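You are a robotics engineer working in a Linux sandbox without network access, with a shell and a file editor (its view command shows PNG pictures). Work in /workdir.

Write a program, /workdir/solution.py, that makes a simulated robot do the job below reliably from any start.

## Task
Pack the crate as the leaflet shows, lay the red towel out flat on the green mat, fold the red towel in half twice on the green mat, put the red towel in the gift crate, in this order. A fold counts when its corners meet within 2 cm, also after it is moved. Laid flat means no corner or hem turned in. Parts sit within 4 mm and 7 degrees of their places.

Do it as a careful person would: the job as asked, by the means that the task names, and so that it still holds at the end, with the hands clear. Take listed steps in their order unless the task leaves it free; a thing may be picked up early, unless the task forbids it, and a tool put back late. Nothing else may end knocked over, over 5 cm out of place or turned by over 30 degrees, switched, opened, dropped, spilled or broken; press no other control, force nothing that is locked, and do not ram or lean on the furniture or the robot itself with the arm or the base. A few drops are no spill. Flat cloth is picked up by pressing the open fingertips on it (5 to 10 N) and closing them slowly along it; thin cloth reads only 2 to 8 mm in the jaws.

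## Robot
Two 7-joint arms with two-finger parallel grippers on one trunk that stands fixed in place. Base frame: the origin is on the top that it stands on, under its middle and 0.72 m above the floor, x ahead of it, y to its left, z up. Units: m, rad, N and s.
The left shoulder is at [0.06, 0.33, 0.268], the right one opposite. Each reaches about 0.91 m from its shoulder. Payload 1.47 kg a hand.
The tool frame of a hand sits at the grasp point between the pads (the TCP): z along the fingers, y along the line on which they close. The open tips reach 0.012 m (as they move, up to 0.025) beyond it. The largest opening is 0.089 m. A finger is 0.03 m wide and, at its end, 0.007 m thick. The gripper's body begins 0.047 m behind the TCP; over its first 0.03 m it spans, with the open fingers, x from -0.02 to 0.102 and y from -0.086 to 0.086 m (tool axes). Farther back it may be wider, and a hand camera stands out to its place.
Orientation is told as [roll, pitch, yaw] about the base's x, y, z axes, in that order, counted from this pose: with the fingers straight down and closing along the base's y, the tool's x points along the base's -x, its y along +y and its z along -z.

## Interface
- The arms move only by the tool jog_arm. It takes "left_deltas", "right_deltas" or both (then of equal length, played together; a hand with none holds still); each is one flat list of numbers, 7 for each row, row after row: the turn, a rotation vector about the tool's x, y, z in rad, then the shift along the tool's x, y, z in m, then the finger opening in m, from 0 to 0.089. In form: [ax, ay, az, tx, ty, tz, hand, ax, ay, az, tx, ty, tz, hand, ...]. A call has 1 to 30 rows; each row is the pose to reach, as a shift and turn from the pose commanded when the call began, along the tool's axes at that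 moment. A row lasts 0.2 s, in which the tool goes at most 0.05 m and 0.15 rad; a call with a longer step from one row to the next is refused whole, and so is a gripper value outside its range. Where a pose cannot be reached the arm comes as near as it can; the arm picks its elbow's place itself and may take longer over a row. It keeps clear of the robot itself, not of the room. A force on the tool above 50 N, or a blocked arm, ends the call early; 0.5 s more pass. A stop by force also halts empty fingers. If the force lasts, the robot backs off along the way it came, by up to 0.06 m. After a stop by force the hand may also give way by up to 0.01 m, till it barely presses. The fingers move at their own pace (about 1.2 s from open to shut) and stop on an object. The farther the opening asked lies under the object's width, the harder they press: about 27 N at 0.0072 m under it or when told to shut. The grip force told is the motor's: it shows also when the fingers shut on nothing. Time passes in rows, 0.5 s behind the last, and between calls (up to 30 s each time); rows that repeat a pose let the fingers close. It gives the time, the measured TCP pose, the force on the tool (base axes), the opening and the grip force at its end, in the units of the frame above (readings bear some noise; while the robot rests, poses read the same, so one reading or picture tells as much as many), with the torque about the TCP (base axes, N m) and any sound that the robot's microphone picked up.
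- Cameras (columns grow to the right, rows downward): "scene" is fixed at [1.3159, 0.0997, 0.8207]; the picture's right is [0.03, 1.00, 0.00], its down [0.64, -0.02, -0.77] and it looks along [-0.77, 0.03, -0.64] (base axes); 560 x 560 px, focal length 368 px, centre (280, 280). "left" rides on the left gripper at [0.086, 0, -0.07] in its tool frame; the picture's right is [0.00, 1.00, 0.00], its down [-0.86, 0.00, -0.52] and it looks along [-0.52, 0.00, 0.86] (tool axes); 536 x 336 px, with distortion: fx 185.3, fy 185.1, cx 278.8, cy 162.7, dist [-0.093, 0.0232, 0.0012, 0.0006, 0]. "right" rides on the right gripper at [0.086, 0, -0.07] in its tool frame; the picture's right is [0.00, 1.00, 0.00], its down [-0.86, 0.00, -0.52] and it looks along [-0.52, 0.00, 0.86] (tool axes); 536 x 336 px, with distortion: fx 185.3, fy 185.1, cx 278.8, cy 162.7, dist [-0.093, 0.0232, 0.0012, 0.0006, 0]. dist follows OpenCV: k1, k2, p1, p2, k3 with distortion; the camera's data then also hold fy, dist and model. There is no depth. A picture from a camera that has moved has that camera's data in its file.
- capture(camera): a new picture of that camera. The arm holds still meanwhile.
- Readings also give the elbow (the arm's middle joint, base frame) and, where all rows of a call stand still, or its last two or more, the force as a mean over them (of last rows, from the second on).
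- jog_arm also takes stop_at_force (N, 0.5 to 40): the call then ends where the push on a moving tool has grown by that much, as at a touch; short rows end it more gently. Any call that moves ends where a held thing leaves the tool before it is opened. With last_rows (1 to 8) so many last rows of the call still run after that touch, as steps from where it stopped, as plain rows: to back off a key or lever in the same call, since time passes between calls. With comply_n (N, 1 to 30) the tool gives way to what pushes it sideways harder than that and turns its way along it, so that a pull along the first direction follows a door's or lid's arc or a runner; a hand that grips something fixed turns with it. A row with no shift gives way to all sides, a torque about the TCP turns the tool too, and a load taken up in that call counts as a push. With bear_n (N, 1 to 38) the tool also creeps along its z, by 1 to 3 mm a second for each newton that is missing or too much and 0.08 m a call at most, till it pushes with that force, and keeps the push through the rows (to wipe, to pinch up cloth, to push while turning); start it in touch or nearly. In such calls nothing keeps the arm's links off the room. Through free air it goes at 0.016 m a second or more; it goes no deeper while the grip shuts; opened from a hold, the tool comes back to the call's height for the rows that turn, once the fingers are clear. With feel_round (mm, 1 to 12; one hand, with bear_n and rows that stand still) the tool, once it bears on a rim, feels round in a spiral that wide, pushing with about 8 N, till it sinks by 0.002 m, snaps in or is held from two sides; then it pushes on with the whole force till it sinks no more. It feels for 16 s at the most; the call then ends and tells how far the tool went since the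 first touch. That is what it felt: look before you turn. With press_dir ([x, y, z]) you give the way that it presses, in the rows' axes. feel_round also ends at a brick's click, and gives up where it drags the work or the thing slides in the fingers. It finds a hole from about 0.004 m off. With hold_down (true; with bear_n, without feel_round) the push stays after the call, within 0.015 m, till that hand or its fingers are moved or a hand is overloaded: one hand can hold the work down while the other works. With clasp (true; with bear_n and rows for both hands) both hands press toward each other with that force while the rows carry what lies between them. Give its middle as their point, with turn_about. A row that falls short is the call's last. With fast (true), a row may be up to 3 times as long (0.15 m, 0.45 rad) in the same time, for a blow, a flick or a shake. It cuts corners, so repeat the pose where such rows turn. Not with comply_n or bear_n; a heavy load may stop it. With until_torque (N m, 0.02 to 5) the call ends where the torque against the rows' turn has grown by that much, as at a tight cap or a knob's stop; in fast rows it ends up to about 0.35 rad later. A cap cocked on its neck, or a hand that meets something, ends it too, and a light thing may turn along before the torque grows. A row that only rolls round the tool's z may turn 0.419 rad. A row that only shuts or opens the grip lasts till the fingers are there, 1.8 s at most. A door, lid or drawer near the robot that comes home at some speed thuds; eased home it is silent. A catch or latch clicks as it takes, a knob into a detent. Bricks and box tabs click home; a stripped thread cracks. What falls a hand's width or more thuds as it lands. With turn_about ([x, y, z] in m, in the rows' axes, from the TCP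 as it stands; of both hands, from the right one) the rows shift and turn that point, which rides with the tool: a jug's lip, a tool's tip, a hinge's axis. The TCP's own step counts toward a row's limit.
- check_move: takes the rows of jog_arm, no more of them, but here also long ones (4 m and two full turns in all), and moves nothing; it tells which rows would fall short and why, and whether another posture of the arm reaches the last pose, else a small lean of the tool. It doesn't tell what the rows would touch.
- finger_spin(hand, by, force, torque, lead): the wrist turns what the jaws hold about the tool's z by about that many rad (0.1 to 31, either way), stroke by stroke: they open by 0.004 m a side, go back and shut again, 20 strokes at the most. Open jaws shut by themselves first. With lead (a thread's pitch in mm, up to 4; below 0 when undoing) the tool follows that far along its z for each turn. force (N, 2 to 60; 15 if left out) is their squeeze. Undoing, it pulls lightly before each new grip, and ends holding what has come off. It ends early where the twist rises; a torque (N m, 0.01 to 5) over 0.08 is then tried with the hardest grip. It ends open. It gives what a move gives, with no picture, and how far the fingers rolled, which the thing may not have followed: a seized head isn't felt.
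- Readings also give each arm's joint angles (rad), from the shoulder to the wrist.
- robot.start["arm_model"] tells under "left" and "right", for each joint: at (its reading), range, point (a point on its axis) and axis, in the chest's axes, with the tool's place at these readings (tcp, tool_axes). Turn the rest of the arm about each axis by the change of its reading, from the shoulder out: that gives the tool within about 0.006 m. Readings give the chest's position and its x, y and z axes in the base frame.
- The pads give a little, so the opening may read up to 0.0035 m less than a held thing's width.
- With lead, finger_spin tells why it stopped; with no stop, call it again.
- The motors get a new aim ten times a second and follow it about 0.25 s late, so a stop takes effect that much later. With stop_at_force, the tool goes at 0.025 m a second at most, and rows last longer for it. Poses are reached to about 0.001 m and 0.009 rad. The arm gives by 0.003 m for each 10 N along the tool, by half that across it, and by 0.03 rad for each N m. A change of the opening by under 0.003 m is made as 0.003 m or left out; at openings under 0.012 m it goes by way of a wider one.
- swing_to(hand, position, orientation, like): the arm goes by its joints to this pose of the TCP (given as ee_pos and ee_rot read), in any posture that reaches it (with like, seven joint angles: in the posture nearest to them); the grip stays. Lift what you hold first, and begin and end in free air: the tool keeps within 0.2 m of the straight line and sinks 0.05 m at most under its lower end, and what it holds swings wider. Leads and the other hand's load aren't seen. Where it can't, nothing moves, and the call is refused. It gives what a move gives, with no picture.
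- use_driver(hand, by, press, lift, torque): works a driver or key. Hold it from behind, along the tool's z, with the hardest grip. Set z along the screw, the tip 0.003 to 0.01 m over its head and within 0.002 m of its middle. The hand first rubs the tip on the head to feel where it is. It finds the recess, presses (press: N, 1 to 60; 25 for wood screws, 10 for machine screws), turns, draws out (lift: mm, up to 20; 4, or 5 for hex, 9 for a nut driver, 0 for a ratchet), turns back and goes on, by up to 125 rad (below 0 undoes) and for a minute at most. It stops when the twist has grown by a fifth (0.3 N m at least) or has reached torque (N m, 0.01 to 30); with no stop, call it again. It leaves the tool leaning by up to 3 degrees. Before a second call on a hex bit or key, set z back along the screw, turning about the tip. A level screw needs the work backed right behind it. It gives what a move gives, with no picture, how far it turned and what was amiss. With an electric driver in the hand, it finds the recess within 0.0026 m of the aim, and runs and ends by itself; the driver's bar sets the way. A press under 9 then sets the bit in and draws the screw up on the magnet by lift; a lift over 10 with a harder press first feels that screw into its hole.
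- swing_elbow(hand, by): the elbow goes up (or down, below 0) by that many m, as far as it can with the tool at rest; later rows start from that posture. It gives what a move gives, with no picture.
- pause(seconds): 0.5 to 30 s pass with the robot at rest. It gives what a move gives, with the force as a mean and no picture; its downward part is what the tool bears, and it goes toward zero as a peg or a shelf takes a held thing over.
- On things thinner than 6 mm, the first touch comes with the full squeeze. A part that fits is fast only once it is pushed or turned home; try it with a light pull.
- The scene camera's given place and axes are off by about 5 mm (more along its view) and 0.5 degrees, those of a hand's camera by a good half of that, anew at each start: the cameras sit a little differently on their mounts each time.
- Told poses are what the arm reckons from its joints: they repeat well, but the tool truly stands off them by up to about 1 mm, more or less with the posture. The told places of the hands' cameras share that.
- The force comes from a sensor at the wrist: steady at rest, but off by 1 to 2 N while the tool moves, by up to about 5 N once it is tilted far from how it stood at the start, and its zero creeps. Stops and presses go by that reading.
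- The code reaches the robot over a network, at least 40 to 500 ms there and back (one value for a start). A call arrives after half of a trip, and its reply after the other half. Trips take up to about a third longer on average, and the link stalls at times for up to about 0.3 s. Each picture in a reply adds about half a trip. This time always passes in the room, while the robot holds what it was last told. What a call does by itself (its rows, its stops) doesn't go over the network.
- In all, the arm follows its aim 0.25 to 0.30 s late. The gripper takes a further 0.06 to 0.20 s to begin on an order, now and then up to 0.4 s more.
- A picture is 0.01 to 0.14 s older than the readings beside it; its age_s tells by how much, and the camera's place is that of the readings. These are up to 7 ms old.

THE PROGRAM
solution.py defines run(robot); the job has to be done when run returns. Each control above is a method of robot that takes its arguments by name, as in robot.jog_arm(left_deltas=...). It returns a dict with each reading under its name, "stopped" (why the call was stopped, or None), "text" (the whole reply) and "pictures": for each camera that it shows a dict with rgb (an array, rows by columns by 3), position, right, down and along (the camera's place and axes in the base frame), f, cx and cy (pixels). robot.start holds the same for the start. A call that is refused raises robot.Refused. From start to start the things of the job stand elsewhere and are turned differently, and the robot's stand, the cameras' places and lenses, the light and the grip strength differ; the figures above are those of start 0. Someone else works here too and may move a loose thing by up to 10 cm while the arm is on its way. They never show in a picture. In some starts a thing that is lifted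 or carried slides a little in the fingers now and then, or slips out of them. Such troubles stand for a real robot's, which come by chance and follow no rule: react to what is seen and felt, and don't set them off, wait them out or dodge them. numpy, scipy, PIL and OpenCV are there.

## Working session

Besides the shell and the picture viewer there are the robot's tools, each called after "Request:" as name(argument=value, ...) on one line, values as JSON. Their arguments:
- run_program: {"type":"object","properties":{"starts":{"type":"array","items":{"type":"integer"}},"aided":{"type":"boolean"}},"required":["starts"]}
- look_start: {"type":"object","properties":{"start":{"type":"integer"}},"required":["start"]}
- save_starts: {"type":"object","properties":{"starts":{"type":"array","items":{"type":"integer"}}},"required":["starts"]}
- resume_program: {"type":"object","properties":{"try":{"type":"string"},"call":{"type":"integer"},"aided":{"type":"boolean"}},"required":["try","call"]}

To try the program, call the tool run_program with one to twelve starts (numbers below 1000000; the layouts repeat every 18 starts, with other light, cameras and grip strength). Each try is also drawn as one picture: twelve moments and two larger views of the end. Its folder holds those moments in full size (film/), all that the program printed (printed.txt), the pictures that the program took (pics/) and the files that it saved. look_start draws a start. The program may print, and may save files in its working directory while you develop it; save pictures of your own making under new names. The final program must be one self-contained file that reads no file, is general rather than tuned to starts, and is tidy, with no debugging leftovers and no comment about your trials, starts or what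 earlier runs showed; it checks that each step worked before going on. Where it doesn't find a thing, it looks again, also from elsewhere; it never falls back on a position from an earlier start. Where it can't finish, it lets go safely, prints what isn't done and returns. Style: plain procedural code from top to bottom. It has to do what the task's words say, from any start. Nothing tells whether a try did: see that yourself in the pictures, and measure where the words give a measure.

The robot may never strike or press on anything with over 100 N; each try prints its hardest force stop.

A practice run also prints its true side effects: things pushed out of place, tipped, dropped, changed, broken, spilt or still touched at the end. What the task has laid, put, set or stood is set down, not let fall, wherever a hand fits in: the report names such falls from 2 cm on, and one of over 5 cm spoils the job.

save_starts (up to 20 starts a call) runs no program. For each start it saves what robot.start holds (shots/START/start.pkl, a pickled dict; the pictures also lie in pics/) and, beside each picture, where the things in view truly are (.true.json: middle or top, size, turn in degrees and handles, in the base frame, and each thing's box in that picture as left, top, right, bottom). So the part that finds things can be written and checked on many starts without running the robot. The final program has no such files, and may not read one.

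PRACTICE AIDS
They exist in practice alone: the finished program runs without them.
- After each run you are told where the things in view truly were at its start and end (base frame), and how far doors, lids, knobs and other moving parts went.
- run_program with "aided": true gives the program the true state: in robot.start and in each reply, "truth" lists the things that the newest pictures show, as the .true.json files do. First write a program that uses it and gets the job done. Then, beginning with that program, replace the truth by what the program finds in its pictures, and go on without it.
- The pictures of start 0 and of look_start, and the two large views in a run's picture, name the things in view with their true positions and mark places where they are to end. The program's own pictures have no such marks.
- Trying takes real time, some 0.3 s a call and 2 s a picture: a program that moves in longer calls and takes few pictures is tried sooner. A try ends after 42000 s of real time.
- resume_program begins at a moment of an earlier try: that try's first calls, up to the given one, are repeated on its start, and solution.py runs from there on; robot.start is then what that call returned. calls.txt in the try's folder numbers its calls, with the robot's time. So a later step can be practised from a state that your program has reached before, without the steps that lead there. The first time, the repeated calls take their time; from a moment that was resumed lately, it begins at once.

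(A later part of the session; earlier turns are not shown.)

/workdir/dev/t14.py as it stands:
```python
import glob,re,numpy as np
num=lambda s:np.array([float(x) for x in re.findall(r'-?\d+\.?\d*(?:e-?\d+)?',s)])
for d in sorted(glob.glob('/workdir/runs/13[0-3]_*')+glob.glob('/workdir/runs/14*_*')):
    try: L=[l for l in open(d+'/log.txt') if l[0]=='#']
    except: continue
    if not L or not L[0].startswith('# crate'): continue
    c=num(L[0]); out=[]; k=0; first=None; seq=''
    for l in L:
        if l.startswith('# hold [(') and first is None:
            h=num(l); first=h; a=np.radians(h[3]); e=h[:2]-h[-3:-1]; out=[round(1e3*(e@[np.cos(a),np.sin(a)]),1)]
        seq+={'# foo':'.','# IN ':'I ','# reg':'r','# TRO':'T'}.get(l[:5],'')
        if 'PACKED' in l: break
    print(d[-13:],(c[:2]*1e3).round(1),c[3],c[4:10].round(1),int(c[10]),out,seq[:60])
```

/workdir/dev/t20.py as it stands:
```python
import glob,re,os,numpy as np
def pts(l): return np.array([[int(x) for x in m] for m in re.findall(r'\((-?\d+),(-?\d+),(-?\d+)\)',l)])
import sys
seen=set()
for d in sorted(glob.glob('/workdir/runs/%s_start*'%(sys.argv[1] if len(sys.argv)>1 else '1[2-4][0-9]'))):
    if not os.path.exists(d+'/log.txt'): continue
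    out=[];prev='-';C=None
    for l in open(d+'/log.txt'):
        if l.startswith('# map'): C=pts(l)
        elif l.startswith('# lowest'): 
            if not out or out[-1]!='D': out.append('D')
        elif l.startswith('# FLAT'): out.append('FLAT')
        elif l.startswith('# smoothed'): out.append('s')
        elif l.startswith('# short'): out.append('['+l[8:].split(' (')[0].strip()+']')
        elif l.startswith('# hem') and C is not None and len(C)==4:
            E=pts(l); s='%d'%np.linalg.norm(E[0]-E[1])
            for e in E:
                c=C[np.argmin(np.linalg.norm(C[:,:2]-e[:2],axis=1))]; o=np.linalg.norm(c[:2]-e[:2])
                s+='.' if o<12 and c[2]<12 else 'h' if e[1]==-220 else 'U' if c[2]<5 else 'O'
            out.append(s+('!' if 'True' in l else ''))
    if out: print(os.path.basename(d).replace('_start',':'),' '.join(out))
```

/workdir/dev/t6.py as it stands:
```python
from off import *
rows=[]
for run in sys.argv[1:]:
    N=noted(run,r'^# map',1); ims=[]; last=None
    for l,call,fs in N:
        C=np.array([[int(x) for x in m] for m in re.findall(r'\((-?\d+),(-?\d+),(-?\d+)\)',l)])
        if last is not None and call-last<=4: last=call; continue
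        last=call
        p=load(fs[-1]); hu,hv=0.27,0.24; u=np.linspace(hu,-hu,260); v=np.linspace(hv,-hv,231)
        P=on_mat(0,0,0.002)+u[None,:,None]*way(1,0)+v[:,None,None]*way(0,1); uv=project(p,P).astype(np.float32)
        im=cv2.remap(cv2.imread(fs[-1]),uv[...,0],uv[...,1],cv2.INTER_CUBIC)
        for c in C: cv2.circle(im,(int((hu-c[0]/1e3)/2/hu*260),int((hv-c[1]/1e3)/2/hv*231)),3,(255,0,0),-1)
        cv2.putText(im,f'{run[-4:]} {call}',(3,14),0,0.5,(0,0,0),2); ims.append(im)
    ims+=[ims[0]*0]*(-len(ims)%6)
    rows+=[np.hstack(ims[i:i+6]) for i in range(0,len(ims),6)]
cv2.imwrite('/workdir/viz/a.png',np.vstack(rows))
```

Request:
run_program(starts=[1013,1026,1028,1033,1034,1051,1069,1035,1036,1038,1039,1040], aided=true)

```text
start 1013: the program ran to its end; ended at 1435 s after 717 calls; force stops 0; side effects: none; picture: runs/141_start1013/film.png
truly, at the start (base frame, m): long divider middle [0.544, 0.056, 0.031], turned -135.0 degrees; short divider middle [0.47, 0.067, 0.031], turned -135.0 degrees; short divider middle [0.428, 0.11, 0.031], turned -135.0 degrees; greeting board middle [0.527, 0.166, 0.049], turned 135.0 degrees; tea tin middle [0.586, -0.022, 0.035], turned -142.0 degrees; candle tin middle [0.58, 0.261, 0.031], turned -117.0 degrees; cocoa tin middle [0.718, 0.091, 0.033], turned 60.0 degrees; red towel middle [0.299, 0.305, 0.024], its own corners [[0.327, 0.315, 0.004], [0.226, 0.309, 0.004], [0.358, 0.266, 0.037], [0.448, 0.267, 0.004]], 23% lying open; green mat top [0.29, 0.368, 0.003], turned 135.0 degrees; gift crate top [0.064, 0.686, 0.005], turned 135.0 degrees; gift crate leaflet middle [0.391, -0.132, 0.133], turned 136.0 degrees
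truly, at the end (base frame, m): long divider middle [-0.005, 0.618, 0.03], turned -45.0 degrees; short divider middle [-0.001, 0.566, 0.03], turned -135.0 degrees; short divider middle [-0.056, 0.621, 0.03], turned -135.0 degrees; greeting board middle [-0.067, 0.555, 0.065], turned -45.0 degrees; tea tin middle [0.023, 0.534, 0.04], turned 25.0 degrees; candle tin middle [-0.033, 0.591, 0.036], turned 13.0 degrees; cocoa tin middle [-0.088, 0.644, 0.038], turned -145.0 degrees; red towel middle [0.332, 0.387, 0.004], its own corners [[0.358, 0.148, 0.013], [0.116, 0.442, 0.012], [0.301, 0.624, 0.002], [0.561, 0.326, 0.004]], 100% lying open; green mat top [0.29, 0.368, 0.003], turned 135.0 degrees; gift crate top [0.064, 0.686, 0.005], turned 135.0 degrees; gift crate middle [0.032, 0.654, 0.021], turned 135.0 degrees; gift crate leaflet middle [0.391, -0.132, 0.133], turned 136.0 degrees; square stamp middle [-0.29, 0.375, 0.016], turned -33.0 degrees
CRASH TimeoutError('practice time is up')

start 1026: the program ran to its end; ended at 1440 s after 703 calls; force stops 0; side effects: gc towel is still touched; picture: runs/141_start1026/film.png
truly, at the start (base frame, m): long divider middle [0.544, 0.057, 0.031], turned -135.0 degrees; short divider middle [0.47, 0.067, 0.031], turned -135.0 degrees; short divider middle [0.428, 0.11, 0.031], turned -135.0 degrees; greeting board middle [0.527, 0.166, 0.049], turned 135.0 degrees; tea tin middle [0.68, 0.007, 0.035], turned -120.0 degrees; candle tin middle [0.754, 0.131, 0.031], turned 161.0 degrees; cocoa tin middle [0.668, 0.228, 0.033], turned 122.0 degrees; red towel middle [0.336, 0.376, 0.029], its own corners [[0.353, 0.35, 0.004], [0.265, 0.429, 0.004], [0.355, 0.317, 0.061], [0.426, 0.28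, 0.004]], 21% lying open; green mat top [0.29, 0.368, 0.003], turned 135.0 degrees; gift crate leaflet middle [0.383, -0.143, 0.133], turned 133.0 degrees
truly, at the end (base frame, m): long divider middle [-0.004, 0.62, 0.03], turned -45.0 degrees; short divider middle [0.0, 0.568, 0.03], turned -135.0 degrees; short divider middle [-0.055, 0.623, 0.03], turned -135.0 degrees; greeting board middle [-0.066, 0.557, 0.065], turned -45.0 degrees; tea tin middle [0.025, 0.534, 0.04], turned 42.0 degrees; candle tin middle [-0.031, 0.588, 0.036], turned -18.0 degrees; cocoa tin middle [-0.089, 0.646, 0.038], turned -92.0 degrees; red towel middle [0.391, 0.294, 0.008], its own corners [[0.497, 0.267, 0.004], [0.501, 0.269, 0.012], [0.503, 0.263, 0.009], [0.499, 0.263, 0.006]], 27% lying open; green mat top [0.29, 0.368, 0.003], turned 135.0 degrees; gift crate top [0.064, 0.687, 0.005], turned 135.0 degrees; gift crate leaflet middle [0.383, -0.143, 0.133], turned 133.0 degrees
Once more: the fingers missed the candle tin
CRASH TimeoutError('practice time is up')

start 1028: the program ran to its end; ended at 1383 s after 719 calls; force stops 1, the hardest at 72 N; side effects: gc towel is still touched; picture: runs/141_start1028/film.png
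truly, at the start (base frame, m): long divider middle [0.544, 0.056, 0.031], turned -135.0 degrees; short divider middle [0.47, 0.067, 0.031], turned -135.0 degrees; short divider middle [0.428, 0.11, 0.031], turned -135.0 degrees; greeting board middle [0.527, 0.166, 0.049], turned 135.0 degrees; tea tin middle [0.655, 0.223, 0.035], turned 138.0 degrees; candle tin middle [0.712, 0.157, 0.031], turned -137.0 degrees; cocoa tin middle [0.63, -0.013, 0.033], turned -48.0 degrees; red towel middle [0.321, 0.337, 0.024], its own corners [[0.337, 0.36, 0.01], [0.214, 0.341, 0.004], [0.396, 0.326, 0.04], [0.473, 0.302, 0.004]], 24% lying open; green mat top [0.29, 0.368, 0.003], turned 135.0 degrees; gift crate top [0.064, 0.686, 0.005], turned 135.0 degrees; gift crate leaflet middle [0.38, -0.133, 0.133], turned 132.0 degrees
truly, at the end (base frame, m): long divider middle [-0.006, 0.622, 0.03], turned -45.0 degrees; short divider middle [-0.002, 0.571, 0.03], turned -135.0 degrees; short divider middle [-0.057, 0.626, 0.03], turned -135.0 degrees; greeting board middle [-0.067, 0.56, 0.065], turned -45.0 degrees; tea tin middle [0.024, 0.537, 0.04], turned -63.0 degrees; candle tin middle [-0.034, 0.592, 0.036], turned 13.0 degrees; cocoa tin middle [-0.09, 0.651, 0.038], turned 116.0 degrees; red towel middle [0.273, 0.375, 0.105], its own corners [[0.28, 0.177, 0.008], [0.32, 0.532, 0.004], [0.253, 0.453, 0.225], [0.384, 0.25, 0.178]], 30% lying open; green mat top [0.29, 0.368, 0.003], turned 135.0 degrees; gift crate top [0.063, 0.69, 0.005], turned 135.0 degrees; gift crate middle [0.032, 0.659, 0.021], turned 135.0 degrees; gift crate leaflet middle [0.383, -0.128, 0.133], turned 131.0 degrees
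Once more: the towel could not be carried on
Once more: a hand would come too near its own base
Once more: a hand would come too near its own base
CRASH TimeoutError('practice time is up')

start 1033: the program ran to its end; ended at 1589 s after 833 calls; force stops 3, the hardest at 73 N; side effects: gc towel is still touched; picture: runs/141_start1033/film.png
truly, at the start (base frame, m): long divider middle [0.65, -0.345, 0.031], turned 180.0 degrees; short divider middle [0.58, -0.285, 0.031], turned -180.0 degrees; short divider middle [0.58, -0.225, 0.031], turned -180.0 degrees; greeting board middle [0.69, -0.255, 0.049], turned 90.0 degrees; tea tin middle [0.806, -0.333, 0.035], turned 111.0 degrees; candle tin middle [0.635, -0.418, 0.031], turned 14.0 degrees; cocoa tin middle [0.758, -0.226, 0.033], turned 87.0 degrees; red towel middle [0.648, 0.08, 0.027], its own corners [[0.683, 0.072, 0.004], [0.615, 0.154, 0.004], [0.63, 0.007, 0.049], [0.678, -0.069, 0.004]], 21% lying open; green mat top [0.665, 0.055, 0.003], turned 90.0 degrees; gift crate top [0.73, 0.44, 0.005], turned 90.0 degrees; gift crate leaflet middle [0.432, -0.325, 0.136], turned 89.0 degrees
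truly, at the end (base frame, m): long divider middle [0.634, 0.436, 0.03], turned 91.0 degrees; short divider middle [0.6, 0.398, 0.03], turned -180.0 degrees; short divider middle [0.6, 0.476, 0.03], turned -180.0 degrees; greeting board middle [0.546, 0.437, 0.065], turned 90.0 degrees; tea tin middle [0.593, 0.357, 0.04], turned 165.0 degrees; candle tin middle [0.593, 0.436, 0.036], turned 63.0 degrees; cocoa tin middle [0.592, 0.517, 0.038], turned 117.0 degrees; red towel middle [0.535, 0.003, 0.01], its own corners [[0.525, -0.225, 0.021], [0.665, 0.129, 0.017], [0.491, 0.228, 0.022], [0.602, -0.128, 0.004]], 53% lying open; green mat top [0.665, 0.055, 0.003], turned 90.0 degrees; gift crate top [0.73, 0.438, 0.005], turned 91.0 degrees; gift crate leaflet middle [0.378, -0.446, 0.133], turned 103.0 degrees; gift crate middle [0.685, 0.437, 0.021], turned 91.0 degrees; blue t-shirt middle [0.136, -0.146, 0.035], its own corners (two of the hem, then the upper outer ends) [[0.091, -0.152, 0.003], [0.131, -0.159, 0.001], [0.182, -0.219, 0.001], [0.116, -0.045, 0.001]], the middle of its top edge [0.19, -0.132, 0.007], 21% lying open
Once more: the second short divider is not where it was
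Once more: the greeting board is not where it was
Once more: stopped in row 7 (left hand): the force on the tool passed its limit at 56 N (the readings are from after the stop); the commanded pose is now the measured one
Once more: stopped in row 5 (left hand): the force on the tool passed its limit at 73 N (the readings are from after the stop); the commanded pose is now the measured one
Once more: stopped in row 5 (left hand): the force on the tool passed its limit at 67 N (the readings are from after the stop); the commanded pose is now the measured one
Once more: the towel hangs in a bunch
Once more: the towel hangs in a bunch
Once more: the towel hangs in a bunch
Once more: the towel hangs in a bunch
CRASH TimeoutError('practice time is up')

start 1034: the program ran to its end; ended at 1928 s after 1304 calls; force stops 0; side effects: none; picture: runs/141_start1034/film.png
truly, at the start (base frame, m): long divider middle [0.544, 0.057, 0.031], turned -135.0 degrees; short divider middle [0.47, 0.067, 0.031], turned -135.0 degrees; short divider middle [0.428, 0.11, 0.031], turned -135.0 degrees; greeting board middle [0.527, 0.166, 0.049], turned 135.0 degrees; tea tin middle [0.624, 0.257, 0.035], turned -10.0 degrees; candle tin middle [0.757, 0.058, 0.031], turned -79.0 degrees; cocoa tin middle [0.55, -0.033, 0.033], turned 14.0 degrees; red towel middle [0.258, 0.347, 0.027], its own corners [[0.285, 0.37, 0.005], [0.183, 0.369, 0.004], [0.299, 0.282, 0.043], [0.373, 0.28, 0.004]], 21% lying open; green mat top [0.29, 0.368, 0.003], turned 135.0 degrees; gift crate top [0.064, 0.686, 0.005], turned 135.0 degrees; gift crate leaflet middle [0.374, -0.138, 0.133], turned 139.0 degrees; gift crate middle [0.032, 0.654, 0.021], turned 135.0 degrees
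truly, at the end (base frame, m): long divider middle [-0.004, 0.62, 0.03], turned -45.0 degrees; short divider middle [-0.001, 0.568, 0.03], turned -135.0 degrees; short divider middle [-0.055, 0.623, 0.03], turned -135.0 degrees; greeting board middle [-0.065, 0.558, 0.065], turned -45.0 degrees; tea tin middle [0.025, 0.534, 0.04], turned 132.0 degrees; candle tin middle [-0.032, 0.592, 0.036], turned 76.0 degrees; cocoa tin middle [-0.088, 0.646, 0.038], turned -175.0 degrees; red towel middle [0.053, 0.684, 0.015], its own corners [[0.142, 0.667, 0.014], [0.152, 0.661, 0.008], [0.157, 0.659, 0.006], [0.109, 0.672, 0.017]], 22% lying open; green mat top [0.29, 0.368, 0.003], turned 135.0 degrees; gift crate top [0.064, 0.689, 0.005], turned 135.0 degrees; gift crate middle [0.033, 0.657, 0.021], turned 135.0 degrees; gift crate leaflet middle [0.374, -0.138, 0.133], turned 139.0 degrees
he towel
Once more: the left hand cannot reach the towel
Once more: the left hand cannot reach the towel
Once more: the left hand cannot reach the towel
Once more: the left hand cannot reach the towel
Once more: the left hand cannot reach the towel
Once more: the left hand cannot reach the towel
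Once more: the left hand cannot reach the towel
Once more: the left hand cannot reach the towel
Once more: the left hand cannot reach the towel
Once more: the left hand cannot reach the towel
Once more: the left hand cannot reach the towel
Once more: the left hand cannot reach the towel
Once more: the left hand cannot reach the towel
Once more: the left hand cannot reach the towel
Once more: the left hand cannot reach the towel
Once more: the left hand cannot reach the towel
Once more: the left hand cannot reach the towel
Once more: the left hand cannot reach the towel
Once more: the left hand cannot reach the towel
Once more: the left hand cannot reach the towel
Once more: the left hand cannot reach the towel
Once more: the left hand cannot reach the towel
Once more: the left hand cannot reach the towel
Once more: the left hand cannot reach the towel
Once more: the left hand cannot reach the towel
Once more: the left hand cannot reach the towel
Once more: the left hand cannot reach the towel
Once more: the left hand cannot reach the towel
Once more: the left hand cannot reach the towel
Once more: the left hand cannot reach the towel
Once more: the left hand cannot reach the towel
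Once more: the left hand cannot reach the towel
Once more: the left hand cannot reach the towel
Once more: the left hand cannot reach the towel
Once more: the left hand cannot reach the towel
Once more: the left hand cannot reach the towel
Once more: the left hand cannot reach the towel
Once more: the left hand cannot reach the towel
Once more: the left hand cannot reach the towel
With the towel: the towel could not be laid flat
Once more: the left hand cannot reach the towel
Once more: the left hand cannot reach the towel
Once more: the left hand cannot reach the towel
Once more: the left hand cannot reach the towel
Once more: the left hand cannot reach the towel
Once more: the left hand cannot reach the towel
Once more: the left hand cannot reach the towel
Once more: the left hand cannot reach the towel
Once more: the left hand cannot reach the towel
Once more: the left hand cannot reach the towel
Once more: the left hand cannot reach the towel
CRASH TimeoutError('practice time is up')

start 1051: the program ran to its end; ended at 936 s after 492 calls; force stops 0; side effects: none; picture: runs/141_start1051/film.png
truly, at the start (base frame, m): long divider middle [0.65, -0.345, 0.031], turned 180.0 degrees; short divider middle [0.58, -0.285, 0.031], turned -180.0 degrees; short divider middle [0.58, -0.225, 0.031], turned -180.0 degrees; greeting board middle [0.69, -0.255, 0.049], turned 90.0 degrees; tea tin middle [0.806, -0.333, 0.035], turned 111.0 degrees; candle tin middle [0.635, -0.418, 0.031], turned 14.0 degrees; cocoa tin middle [0.758, -0.226, 0.033], turned 87.0 degrees; red towel middle [0.648, 0.08, 0.027], its own corners [[0.683, 0.072, 0.004], [0.615, 0.154, 0.004], [0.63, 0.007, 0.049], [0.678, -0.069, 0.004]], 21% lying open;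 green mat top [0.665, 0.055, 0.003], turned 90.0 degrees; gift crate top [0.73, 0.44, 0.005], turned 90.0 degrees; gift crate leaflet middle [0.432, -0.325, 0.136], turned 89.0 degrees; square stamp middle [0.26, 0.47, 0.016], turned -78.0 degrees
truly, at the end (base frame, m): long divider middle [0.633, 0.439, 0.03], turned -90.0 degrees; short divider middle [0.6, 0.401, 0.03], turned -180.0 degrees; short divider middle [0.598, 0.478, 0.03], turned -180.0 degrees; greeting board middle [0.69, -0.255, 0.049], turned 90.0 degrees; tea tin middle [0.83, -0.219, 0.026], turned 158.0 degrees; candle tin middle [0.635, -0.418, 0.031], turned 14.0 degrees; cocoa tin middle [0.758, -0.226, 0.033], turned 87.0 degrees; red towel middle [0.648, 0.08, 0.027], its own corners [[0.683, 0.072, 0.004], [0.615, 0.154, 0.004], [0.63, 0.007, 0.049], [0.678, -0.069, 0.004]], 21% lying open; green mat top [0.665, 0.055, 0.003], turned 90.0 degrees; gift crate top [0.729, 0.44, 0.005], turned 90.0 degrees; gift crate leaflet middle [0.431, -0.325, 0.136], turned 89.0 degrees; round stamp middle [0.26, 0.63, 0.016], turned -90.0 degrees; folded blue t-shirt middle [0.083, 0.553, 0.031], turned -89.0 degrees; oblong stamp middle [0.26, 0.55, 0.016], turned -20.0 degrees; folded blue t-shirt middle [0.094, 0.546, 0.01], turned -91.0 degrees
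Once more: stopped in row 23 (left hand): the held thing left the tool; the commanded pose is now the measured one
Once more: stopped in row 7 (right hand): the held thing left the tool; the commanded pose is now the measured one
Once more: the tea tin lies out of reach
Once more: the tea tin lies out of reach
Once more: the tea tin lies out of reach
Once more: the tea tin lies out of reach
Once more: the tea tin lies out of reach
Once more: the tea tin lies out of reach
Once more: the tea tin lies out of reach
Once more: the tea tin lies out of reach
Not done: packing the crate, and spreading, folding and packing the towel (the tea tin lies out of reach).

start 1069: the program ran to its end; ended at 1624 s after 789 calls; force stops 0; side effects: gc towel is still touched; picture: runs/141_start1069/film.png
truly, at the start (base frame, m): long divider middle [0.65, -0.345, 0.031], turned 180.0 degrees; short divider middle [0.58, -0.285, 0.031], turned -180.0 degrees; short divider middle [0.58, -0.225, 0.031], turned -180.0 degrees; greeting board middle [0.69, -0.255, 0.049], turned 90.0 degrees; tea tin middle [0.806, -0.333, 0.035], turned 111.0 degrees; candle tin middle [0.635, -0.418, 0.031], turned 14.0 degrees; cocoa tin middle [0.758, -0.226, 0.033], turned 87.0 degrees; red towel middle [0.648, 0.08, 0.027], its own corners [[0.683, 0.072, 0.004], [0.615, 0.154, 0.004], [0.63, 0.007, 0.049], [0.678, -0.069, 0.004]], 21% lying open; green mat top [0.665, 0.055, 0.003], turned 90.0 degrees; gift crate top [0.73, 0.44, 0.005], turned 90.0 degrees; gift crate leaflet middle [0.432, -0.325, 0.136], turned 89.0 degrees
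truly, at the end (base frame, m): long divider middle [0.634, 0.44, 0.03], turned 90.0 degrees; short divider middle [0.599, 0.402, 0.03], turned 179.0 degrees; short divider middle [0.6, 0.48, 0.03], turned 180.0 degrees; greeting board middle [0.546, 0.441, 0.065], turned 90.0 degrees; tea tin middle [0.594, 0.36, 0.04], turned 165.0 degrees; candle tin middle [0.593, 0.44, 0.036], turned 63.0 degrees; cocoa tin middle [0.593, 0.521, 0.038], turned 102.0 degrees; red towel middle [0.593, 0.113, 0.625], its own corners [[0.616, 0.152, 0.627], [0.612, 0.063, 0.399], [0.561, 0.141, 0.492], [0.57, 0.13, 0.865]], 14% lying open; green mat top [0.665, 0.055, 0.003], turned 90.0 degrees; gift crate top [0.73, 0.441, 0.005], turned 90.0 degrees
Once more: the hanging corner was missed
Once more: the hanging corner was missed
CRASH TimeoutError('practice time is up')

start 1035: the program ran to its end; ended at 2122 s after 1075 calls; force stops 0; side effects: none; picture: runs/141_start1035/film.png
truly, at the start (base frame, m): long divider middle [0.544, 0.056, 0.031], turned -135.0 degrees; short divider middle [0.47, 0.067, 0.031], turned -135.0 degrees; short divider middle [0.428, 0.11, 0.031], turned -135.0 degrees; greeting board middle [0.527, 0.166, 0.049], turned 135.0 degrees; tea tin middle [0.614, 0.022, 0.035], turned -127.0 degrees; candle tin middle [0.75, 0.1, 0.031], turned 111.0 degrees; cocoa tin middle [0.626, 0.264, 0.033], turned -144.0 degrees; red towel middle [0.357, 0.331, 0.022], its own corners [[0.366, 0.36, 0.01], [0.264, 0.35, 0.004], [0.426, 0.299, 0.045], [0.482, 0.302, 0.004]], 24% lying open; green mat top [0.29, 0.368, 0.003], turned 135.0 degrees; gift crate top [0.064, 0.686, 0.005], turned 135.0 degrees; gift crate leaflet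 middle [0.344, -0.117, 0.133], turned 139.0 degrees; gift crate middle [0.032, 0.654, 0.021], turned 135.0 degrees
truly, at the end (base frame, m): long divider middle [-0.005, 0.619, 0.03], turned -44.0 degrees; short divider middle [-0.001, 0.567, 0.03], turned -135.0 degrees; short divider middle [-0.057, 0.622, 0.03], turned -135.0 degrees; greeting board middle [-0.066, 0.557, 0.065], turned -44.0 degrees; tea tin middle [0.025, 0.533, 0.04], turned 37.0 degrees; candle tin middle [-0.033, 0.592, 0.036], turned -95.0 degrees; cocoa tin middle [-0.089, 0.647, 0.038], turned -1.0 degrees; red towel middle [0.055, 0.693, 0.011], its own corners [[0.15, 0.645, 0.01], [0.168, 0.663, 0.008], [0.168, 0.663, 0.006], [0.129, 0.701, 0.021]], 25% lying open; green mat top [0.29, 0.368, 0.003], turned 135.0 degrees; gift crate top [0.063, 0.688, 0.005], turned 136.0 degrees; gift crate middle [0.031, 0.656, 0.021], turned 136.0 degrees; gift crate leaflet middle [0.344, -0.117, 0.133], turned 139.0 degrees
he towel
Once more: the left hand cannot reach the towel
Once more: the left hand cannot reach the towel
Once more: the left hand cannot reach the towel
Once more: the left hand cannot reach the towel
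Once more: the left hand cannot reach the towel
Once more: the left hand cannot reach the towel
Once more: the left hand cannot reach the towel
Once more: the left hand cannot reach the towel
Once more: the left hand cannot reach the towel
Once more: the left hand cannot reach the towel
Once more: the left hand cannot reach the towel
Once more: the left hand cannot reach the towel
Once more: the left hand cannot reach the towel
Once more: the left hand cannot reach the towel
Once more: the left hand cannot reach the towel
Once more: the left hand cannot reach the towel
Once more: the left hand cannot reach the towel
Once more: the left hand cannot reach the towel
Once more: the left hand cannot reach the towel
Once more: the left hand cannot reach the towel
Once more: the left hand cannot reach the towel
Once more: the left hand cannot reach the towel
Once more: the left hand cannot reach the towel
Once more: the left hand cannot reach the towel
Once more: the left hand cannot reach the towel
Once more: the left hand cannot reach the towel
Once more: the left hand cannot reach the towel
Once more: the left hand cannot reach the towel
With the towel: the towel could not be laid flat
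Once more: the left hand cannot reach the towel
Once more: the left hand cannot reach the towel
Once more: the left hand cannot reach the towel
Once more: the left hand cannot reach the towel
Once more: the left hand cannot reach the towel
Once more: the left hand cannot reach the towel
Once more: the left hand cannot reach the towel
Once more: the left hand cannot reach the towel
Once more: the left hand cannot reach the towel
Once more: the left hand cannot reach the towel
Once more: the left hand cannot reach the towel
Once more: the left hand cannot reach the towel
Once more: the left hand cannot reach the towel
Once more: the left hand cannot reach the towel
Once more: the left hand cannot reach the towel
Once more: the left hand cannot reach the towel
Once more: the left hand cannot reach the towel
Once more: the left hand cannot reach the towel
Once more: the left hand cannot reach the towel
Once more: the left hand cannot reach the towel
Once more: the left hand cannot reach the towel
Once more: the left hand cannot reach the towel
CRASH TimeoutError('practice time is up')

start 1036: the program ran to its end; ended at 1393 s after 658 calls; force stops 0; side effects: none; picture: runs/141_start1036/film.png
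truly, at the start (base frame, m): long divider middle [0.544, 0.056, 0.031], turned -135.0 degrees; short divider middle [0.47, 0.067, 0.031], turned -135.0 degrees; short divider middle [0.428, 0.11, 0.031], turned -135.0 degrees; greeting board middle [0.527, 0.166, 0.049], turned 135.0 degrees; tea tin middle [0.698, 0.023, 0.035], turned -17.0 degrees; candle tin middle [0.696, 0.172, 0.031], turned -133.0 degrees; cocoa tin middle [0.628, 0.218, 0.033], turned 141.0 degrees; red towel middle [0.251, 0.411, 0.026], its own corners [[0.287, 0.428, 0.011], [0.181, 0.509, 0.004], [0.306, 0.351, 0.048], [0.359, 0.316, 0.004]], 22% lying open; green mat top [0.29, 0.368, 0.003], turned 135.0 degrees; gift crate top [0.064, 0.686, 0.005], turned 135.0 degrees; gift crate leaflet middle [0.331, -0.102, 0.133], turned 136.0 degrees
truly, at the end (base frame, m): long divider middle [-0.004, 0.618, 0.03], turned -45.0 degrees; short divider middle [-0.001, 0.566, 0.03], turned -135.0 degrees; short divider middle [-0.056, 0.621, 0.03], turned -135.0 degrees; greeting board middle [-0.068, 0.555, 0.065], turned -45.0 degrees; tea tin middle [0.024, 0.534, 0.04], turned -127.0 degrees; candle tin middle [-0.032, 0.588, 0.036], turned 18.0 degrees; cocoa tin middle [-0.09, 0.646, 0.038], turned -72.0 degrees; red towel middle [0.059, 0.689, 0.009], its own corners [[0.167, 0.664, 0.01], [0.171, 0.663, 0.013], [0.171, 0.664, 0.016], [0.166, 0.665, 0.006]], 26% lying open; green mat top [0.29, 0.368, 0.003], turned 135.0 degrees; gift crate top [0.063, 0.687, 0.005], turned 135.0 degrees; gift crate middle [0.031, 0.655, 0.021], turned 135.0 degrees; gift crate leaflet middle [0.33, -0.104, 0.133], turned 136.0 degrees
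Once more: the fingers met something at the candle tin
Once more: a hand would come too near its own base
Once more: a hand would come too near its own base

start 1038: the program ran to its end; ended at 1348 s after 706 calls; force stops 0; side effects: gc cocoa on the floor; picture: runs/141_start1038/film.png
truly, at the start (base frame, m): long divider middle [0.544, 0.056, 0.031], turned -135.0 degrees; short divider middle [0.47, 0.067, 0.031], turned -135.0 degrees; short divider middle [0.428, 0.11, 0.031], turned -135.0 degrees; greeting board middle [0.527, 0.166, 0.049], turned 135.0 degrees; tea tin middle [0.547, -0.038, 0.035], turned 168.0 degrees; candle tin middle [0.695, 0.024, 0.031], turned 128.0 degrees; cocoa tin middle [0.612, 0.247, 0.033], turned -96.0 degrees; red towel middle [0.29, 0.318, 0.024], its own corners [[0.321, 0.336, 0.004], [0.21, 0.337, 0.004], [0.337, 0.259, 0.027], [0.419, 0.232, 0.004]], 23% lying open; green mat top [0.29, 0.368, 0.003], turned 135.0 degrees; gift crate top [0.064, 0.686, 0.005], turned 135.0 degrees; gift crate leaflet middle [0.379, -0.135, 0.133], turned 139.0 degrees
truly, at the end (base frame, m): long divider middle [-0.004, 0.618, 0.03], turned -45.0 degrees; short divider middle [-0.001, 0.566, 0.03], turned -135.0 degrees; short divider middle [-0.056, 0.622, 0.03], turned -135.0 degrees; greeting board middle [0.527, 0.166, 0.049], turned 135.0 degrees; tea tin middle [0.024, 0.532, 0.04], turned 167.0 degrees; candle tin middle [-0.033, 0.59, 0.036], turned -72.0 degrees; cocoa tin middle [0.454, 0.107, -0.694], turned -77.0 degrees; red towel middle [0.29, 0.318, 0.024], its own corners [[0.321, 0.336, 0.004], [0.21, 0.337, 0.004], [0.337, 0.259, 0.027], [0.419, 0.232, 0.004]], 23% lying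 open; green mat top [0.29, 0.368, 0.003], turned 135.0 degrees; gift crate top [0.064, 0.686, 0.005], turned 135.0 degrees; gift crate middle [0.032, 0.654, 0.021], turned 135.0 degrees; gift crate leaflet middle [0.378, -0.136, 0.133], turned 139.0 degrees
Once more: stopped in row 10 (left hand): the held thing left the tool; the commanded pose is now the measured one
Once more: stopped in row 6 (left hand): the held thing left the tool; the commanded pose is now the measured one
Once more: the cocoa tin was not found
Once more: the cocoa tin was not found
Once more: the cocoa tin was not found
Once more: the cocoa tin was not found
Once more: the cocoa tin was not found
Once more: the cocoa tin was not found
Once more: the cocoa tin was not found
Once more: the cocoa tin was not found
Not done: packing the crate, and spreading, folding and packing the towel (the cocoa tin was not found).

start 1039: the program ran to its end; ended at 1718 s after 886 calls; force stops 0; side effects: gc towel is still touched; picture: runs/141_start1039/film.png
truly, at the start (base frame, m): long divider middle [0.544, 0.056, 0.031], turned -135.0 degrees; short divider middle [0.47, 0.067, 0.031], turned -135.0 degrees; short divider middle [0.428, 0.11, 0.031], turned -135.0 degrees; greeting board middle [0.527, 0.166, 0.049], turned 135.0 degrees; tea tin middle [0.661, 0.059, 0.035], turned -73.0 degrees; candle tin middle [0.694, 0.203, 0.031], turned -126.0 degrees; cocoa tin middle [0.61, 0.27, 0.033], turned -108.0 degrees; red towel middle [0.269, 0.386, 0.025], its own corners [[0.279, 0.375, 0.004], [0.181, 0.463, 0.009], [0.311, 0.311, 0.047], [0.346, 0.314, 0.004]], 20% lying open; green mat top [0.29, 0.368, 0.003], turned 135.0 degrees; gift crate top [0.064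, 0.686, 0.005], turned 135.0 degrees; gift crate leaflet middle [0.409, -0.148, 0.133], turned 136.0 degrees
truly, at the end (base frame, m): long divider middle [-0.005, 0.618, 0.03], turned 135.0 degrees; short divider middle [-0.002, 0.566, 0.03], turned -135.0 degrees; short divider middle [-0.056, 0.621, 0.03], turned -135.0 degrees; greeting board middle [-0.065, 0.557, 0.065], turned -45.0 degrees; tea tin middle [0.023, 0.531, 0.04], turned 88.0 degrees; candle tin middle [-0.034, 0.589, 0.036], turned 18.0 degrees; cocoa tin middle [-0.089, 0.646, 0.038], turned 35.0 degrees; red towel middle [0.391, 0.295, 0.009], its own corners [[0.501, 0.264, 0.004], [0.488, 0.289, 0.017], [0.495, 0.252, 0.019], [0.5, 0.266, 0.005]], 24% lying open; green mat top [0.29, 0.368, 0.003], turned 135.0 degrees; gift crate top [0.064, 0.686, 0.005], turned 135.0 degrees; gift crate leaflet middle [0.408, -0.146, 0.133], turned 136.0 degrees; gift crate middle [0.032, 0.654, 0.021], turned 135.0 degrees
Once more: stopped in row 12 (left hand): the held thing left the tool; the commanded pose is now the measured one
Once more: stopped in row 8 (left hand): the held thing left the tool; the commanded pose is now the measured one
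Once more: the fingers met something at the first short divider
CRASH TimeoutError('practice time is up')

start 1040: the program ran to its end; ended at 897 s after 420 calls; force stops 0; side effects: none; picture: runs/141_start1040/film.png
truly, at the start (base frame, m): long divider middle [0.544, 0.056, 0.031], turned -135.0 degrees; short divider middle [0.47, 0.067, 0.031], turned -135.0 degrees; short divider middle [0.428, 0.11, 0.031], turned -135.0 degrees; greeting board middle [0.527, 0.166, 0.049], turned 135.0 degrees; tea tin middle [0.607, 0.26, 0.035], turned 34.0 degrees; candle tin middle [0.764, 0.031, 0.031], turned -167.0 degrees; cocoa tin middle [0.657, 0.188, 0.033], turned 3.0 degrees; red towel middle [0.329, 0.382, 0.025], its own corners [[0.359, 0.404, 0.008], [0.248, 0.409, 0.004], [0.371, 0.319, 0.042], [0.462, 0.299, 0.004]], 23% lying open; green mat top [0.29, 0.368, 0.003], turned 135.0 degrees; gift crate top [0.064, 0.686, 0.005], turned 135.0 degrees; gift crate leaflet middle [0.383, -0.117, 0.133], turned 135.0 degrees
truly, at the end (base frame, m): long divider middle [-0.004, 0.619, 0.03], turned -44.0 degrees; short divider middle [-0.001, 0.567, 0.03], turned -135.0 degrees; short divider middle [-0.056, 0.623, 0.03], turned -135.0 degrees; greeting board middle [-0.066, 0.556, 0.065], turned -44.0 degrees; tea tin middle [0.025, 0.534, 0.04], turned -154.0 degrees; candle tin middle [-0.031, 0.589, 0.036], turned -100.0 degrees; cocoa tin middle [-0.089, 0.645, 0.038], turned 151.0 degrees; red towel middle [0.064, 0.694, 0.008], its own corners [[0.178, 0.674, 0.011], [0.173, 0.674, 0.007], [0.174, 0.677, 0.006], [0.174, 0.673, 0.019]], 26% lying open; green mat top [0.29, 0.368, 0.003], turned 135.0 degrees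; gift crate top [0.063, 0.688, 0.005], turned 136.0 degrees; gift crate middle [0.031, 0.656, 0.021], turned 136.0 degrees; gift crate leaflet middle [0.383, -0.117, 0.133], turned 135.0 degrees
```

```bash
cd /workdir; sed -i "s/        elif l.startswith('# short'):.*/        elif l.startswith('# TROUBLE') and out: out.append('[T:'+l[10:32]+']') if out[-1][:10]!='[T:'+l[10:17] else 0/" dev/t20.py && python dev/t20.py 141; cat > dev/sum.sh <<'E'
#!/bin/bash
# sum.sh RUN regex width
for d in runs/$1; do echo "== ${d#runs/}"; awk -v rx="^# ($2)" -v w=${3:-110} '/^[0-9]/{c=$1} $0~rx{print c, substr($0,3,w)}' $d/log.txt | sed 's/  */ /g' | uniq -f1; done
E
chmod +x dev/sum.sh; dev/sum.sh '141_*' 'PACKED|FLAT|STOWED|END' 14 | tr '\n' ' ' | sed 's/==/\n/g'; echo; cd dev; python t14.py | grep ^141 | sed 's/np.float64//'
```

```text
141:1013 D 374hU s 401..! D 356O. D s 372.. 388..! s s D s 385.O 395..!
141:1026 D 376h. 394..! D 376h. s 388..! D 366h. 398..! FLAT
141:1028 D s 363.O s 363UU D s 335.O s 369.O [T:the towel could not be] [T:a hand would come too ] 295U. s D s D [T:a hand would come too ] 318.O
141:1033 D [T:the towel hangs in a b] D [T:the towel hangs in a b] D [T:the towel hangs in a b] D [T:the towel hangs in a b] D 395UO D s D 372OO
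141:1034 D 355h. 389..! FLAT [T:the corners of the tow] [T:the left hand cannot r] [T:the towel could not be] [T:the left hand cannot r] [T:the towel could not be] [T:the left hand cannot r]
141:1035 D 345hU 392.O! FLAT [T:the corners of the tow] [T:the left hand cannot r] [T:the towel could not be] [T:the left hand cannot r]
141:1036 D [T:a hand would come too ] 306UO [T:a hand would come too ] D 379hU 396..! FLAT
141:1039 D s 349.U 392..! s s D s D 370h. 396..! s FLAT
141:1040 D 366h. 392..! FLAT
141:1069 D s s D [T:the hanging corner was] D [T:the hanging corner was] s D s D

 141_start1013 185 PACKED 717 END 55 min 02: 
 141_start1026 222 PACKED 662 FLAT ('(-202,- 703 END 55 min 02: 
 141_start1028 182 PACKED 719 END 55 min 02: 
 141_start1033 452 PACKED 833 END 55 min 02: 
 141_start1034 191 PACKED 336 FLAT ('(189,16 1304 END 55 min 02: 
 141_start1035 228 PACKED 363 FLAT ('(182,17 1075 END 55 min 02: 
 141_start1036 248 PACKED 572 FLAT ('(-218,1 655 STOWED 658 END 54 min 02: 
 141_start1038 706 END 23 min 02: 
 141_start1039 382 PACKED 769 FLAT ('(-208,- 886 END 55 min 02: 
 141_start1040 207 PACKED 336 FLAT ('(189,17 417 STOWED 420 END 32 min 02: 
 141_start1051 492 END 17 min 01: 
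 141_start1069 353 PACKED 789 END 55 min 02: 
141_start1013 [ 35.3 657.2] 0.92 [ 3.4 -2.6  3.   2.8  0.3 -3.4] 4 [(0.1)] I .I I I 
141_start1026 [ 35.3 658.2] 0.92 [-0.9  0.3  0.3  3.3 -1.   3.6] 4 [(-1.1)] .....rI I I T.I 
141_start1028 [ 35.2 657.9] 0.95 [-0.5  2.1  4.1  2.4  0.1 -1.3] 4 [(-0.6)] .I .I I I 
141_start1033 [689.8 439.6] 0.92 [ 2.   2.7 -6.6  3.3 -2.8  4.6] 3 [(-0.2)] .I I T.I TTTT...I 
141_start1034 [ 35.3 657.3] 0.94 [ 2.9  1.3  4.7 -2.7 -6.2  1.9] 4 [(0.8)] I .I I .I 
141_start1035 [ 35.6 658.6] 0.93 [ 1.2  0.6  0.1 -4.3  0.3  1.7] 4 [(0.7)] ...........I ..I .I .I 
141_start1036 [ 35.6 657.4] 0.93 [ 1.   3.4  3.7 -1.8  2.2  2.6] 4 [(-0.2)] .r.r...I ..I .I TI 
141_start1038 [ 35.9 657.4] 0.94 [ 2.7  0.2  1.7  3.2 -0.2  0.1] 4 [(0.1)] I ..I I TTTTTTTTTTT
141_start1039 [ 35.2 657.7] 0.96 [ 2.   4.   4.1  2.4 -6.5 -1.7] 4 [(-0.0)] T.r.I TT.....I I I 
141_start1040 [ 36.1 657.4] 0.92 [ 0.6 -1.6 -2.1 -0.6  0.7  1.3] 4 [(0.3)] ..I ...I I I 
141_start1051 [689.4 440.1] 0.93 [ 6.7 -1.9  2.9 -1.5 -7.1  0.9] 3 [(1.8)] .r.rT.rI I .........I TTTTTTTTTT
141_start1069 [690.  439.7] 0.95 [-3.1 -3.1  3.9 -4.7  1.  -4.2] 3 [(0.7)] I .............I .I ..I 
```

```bash
cd /workdir/dev && python t6.py 141_start1013 141_start1026 141_start1039
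```

```text
(no output)
```

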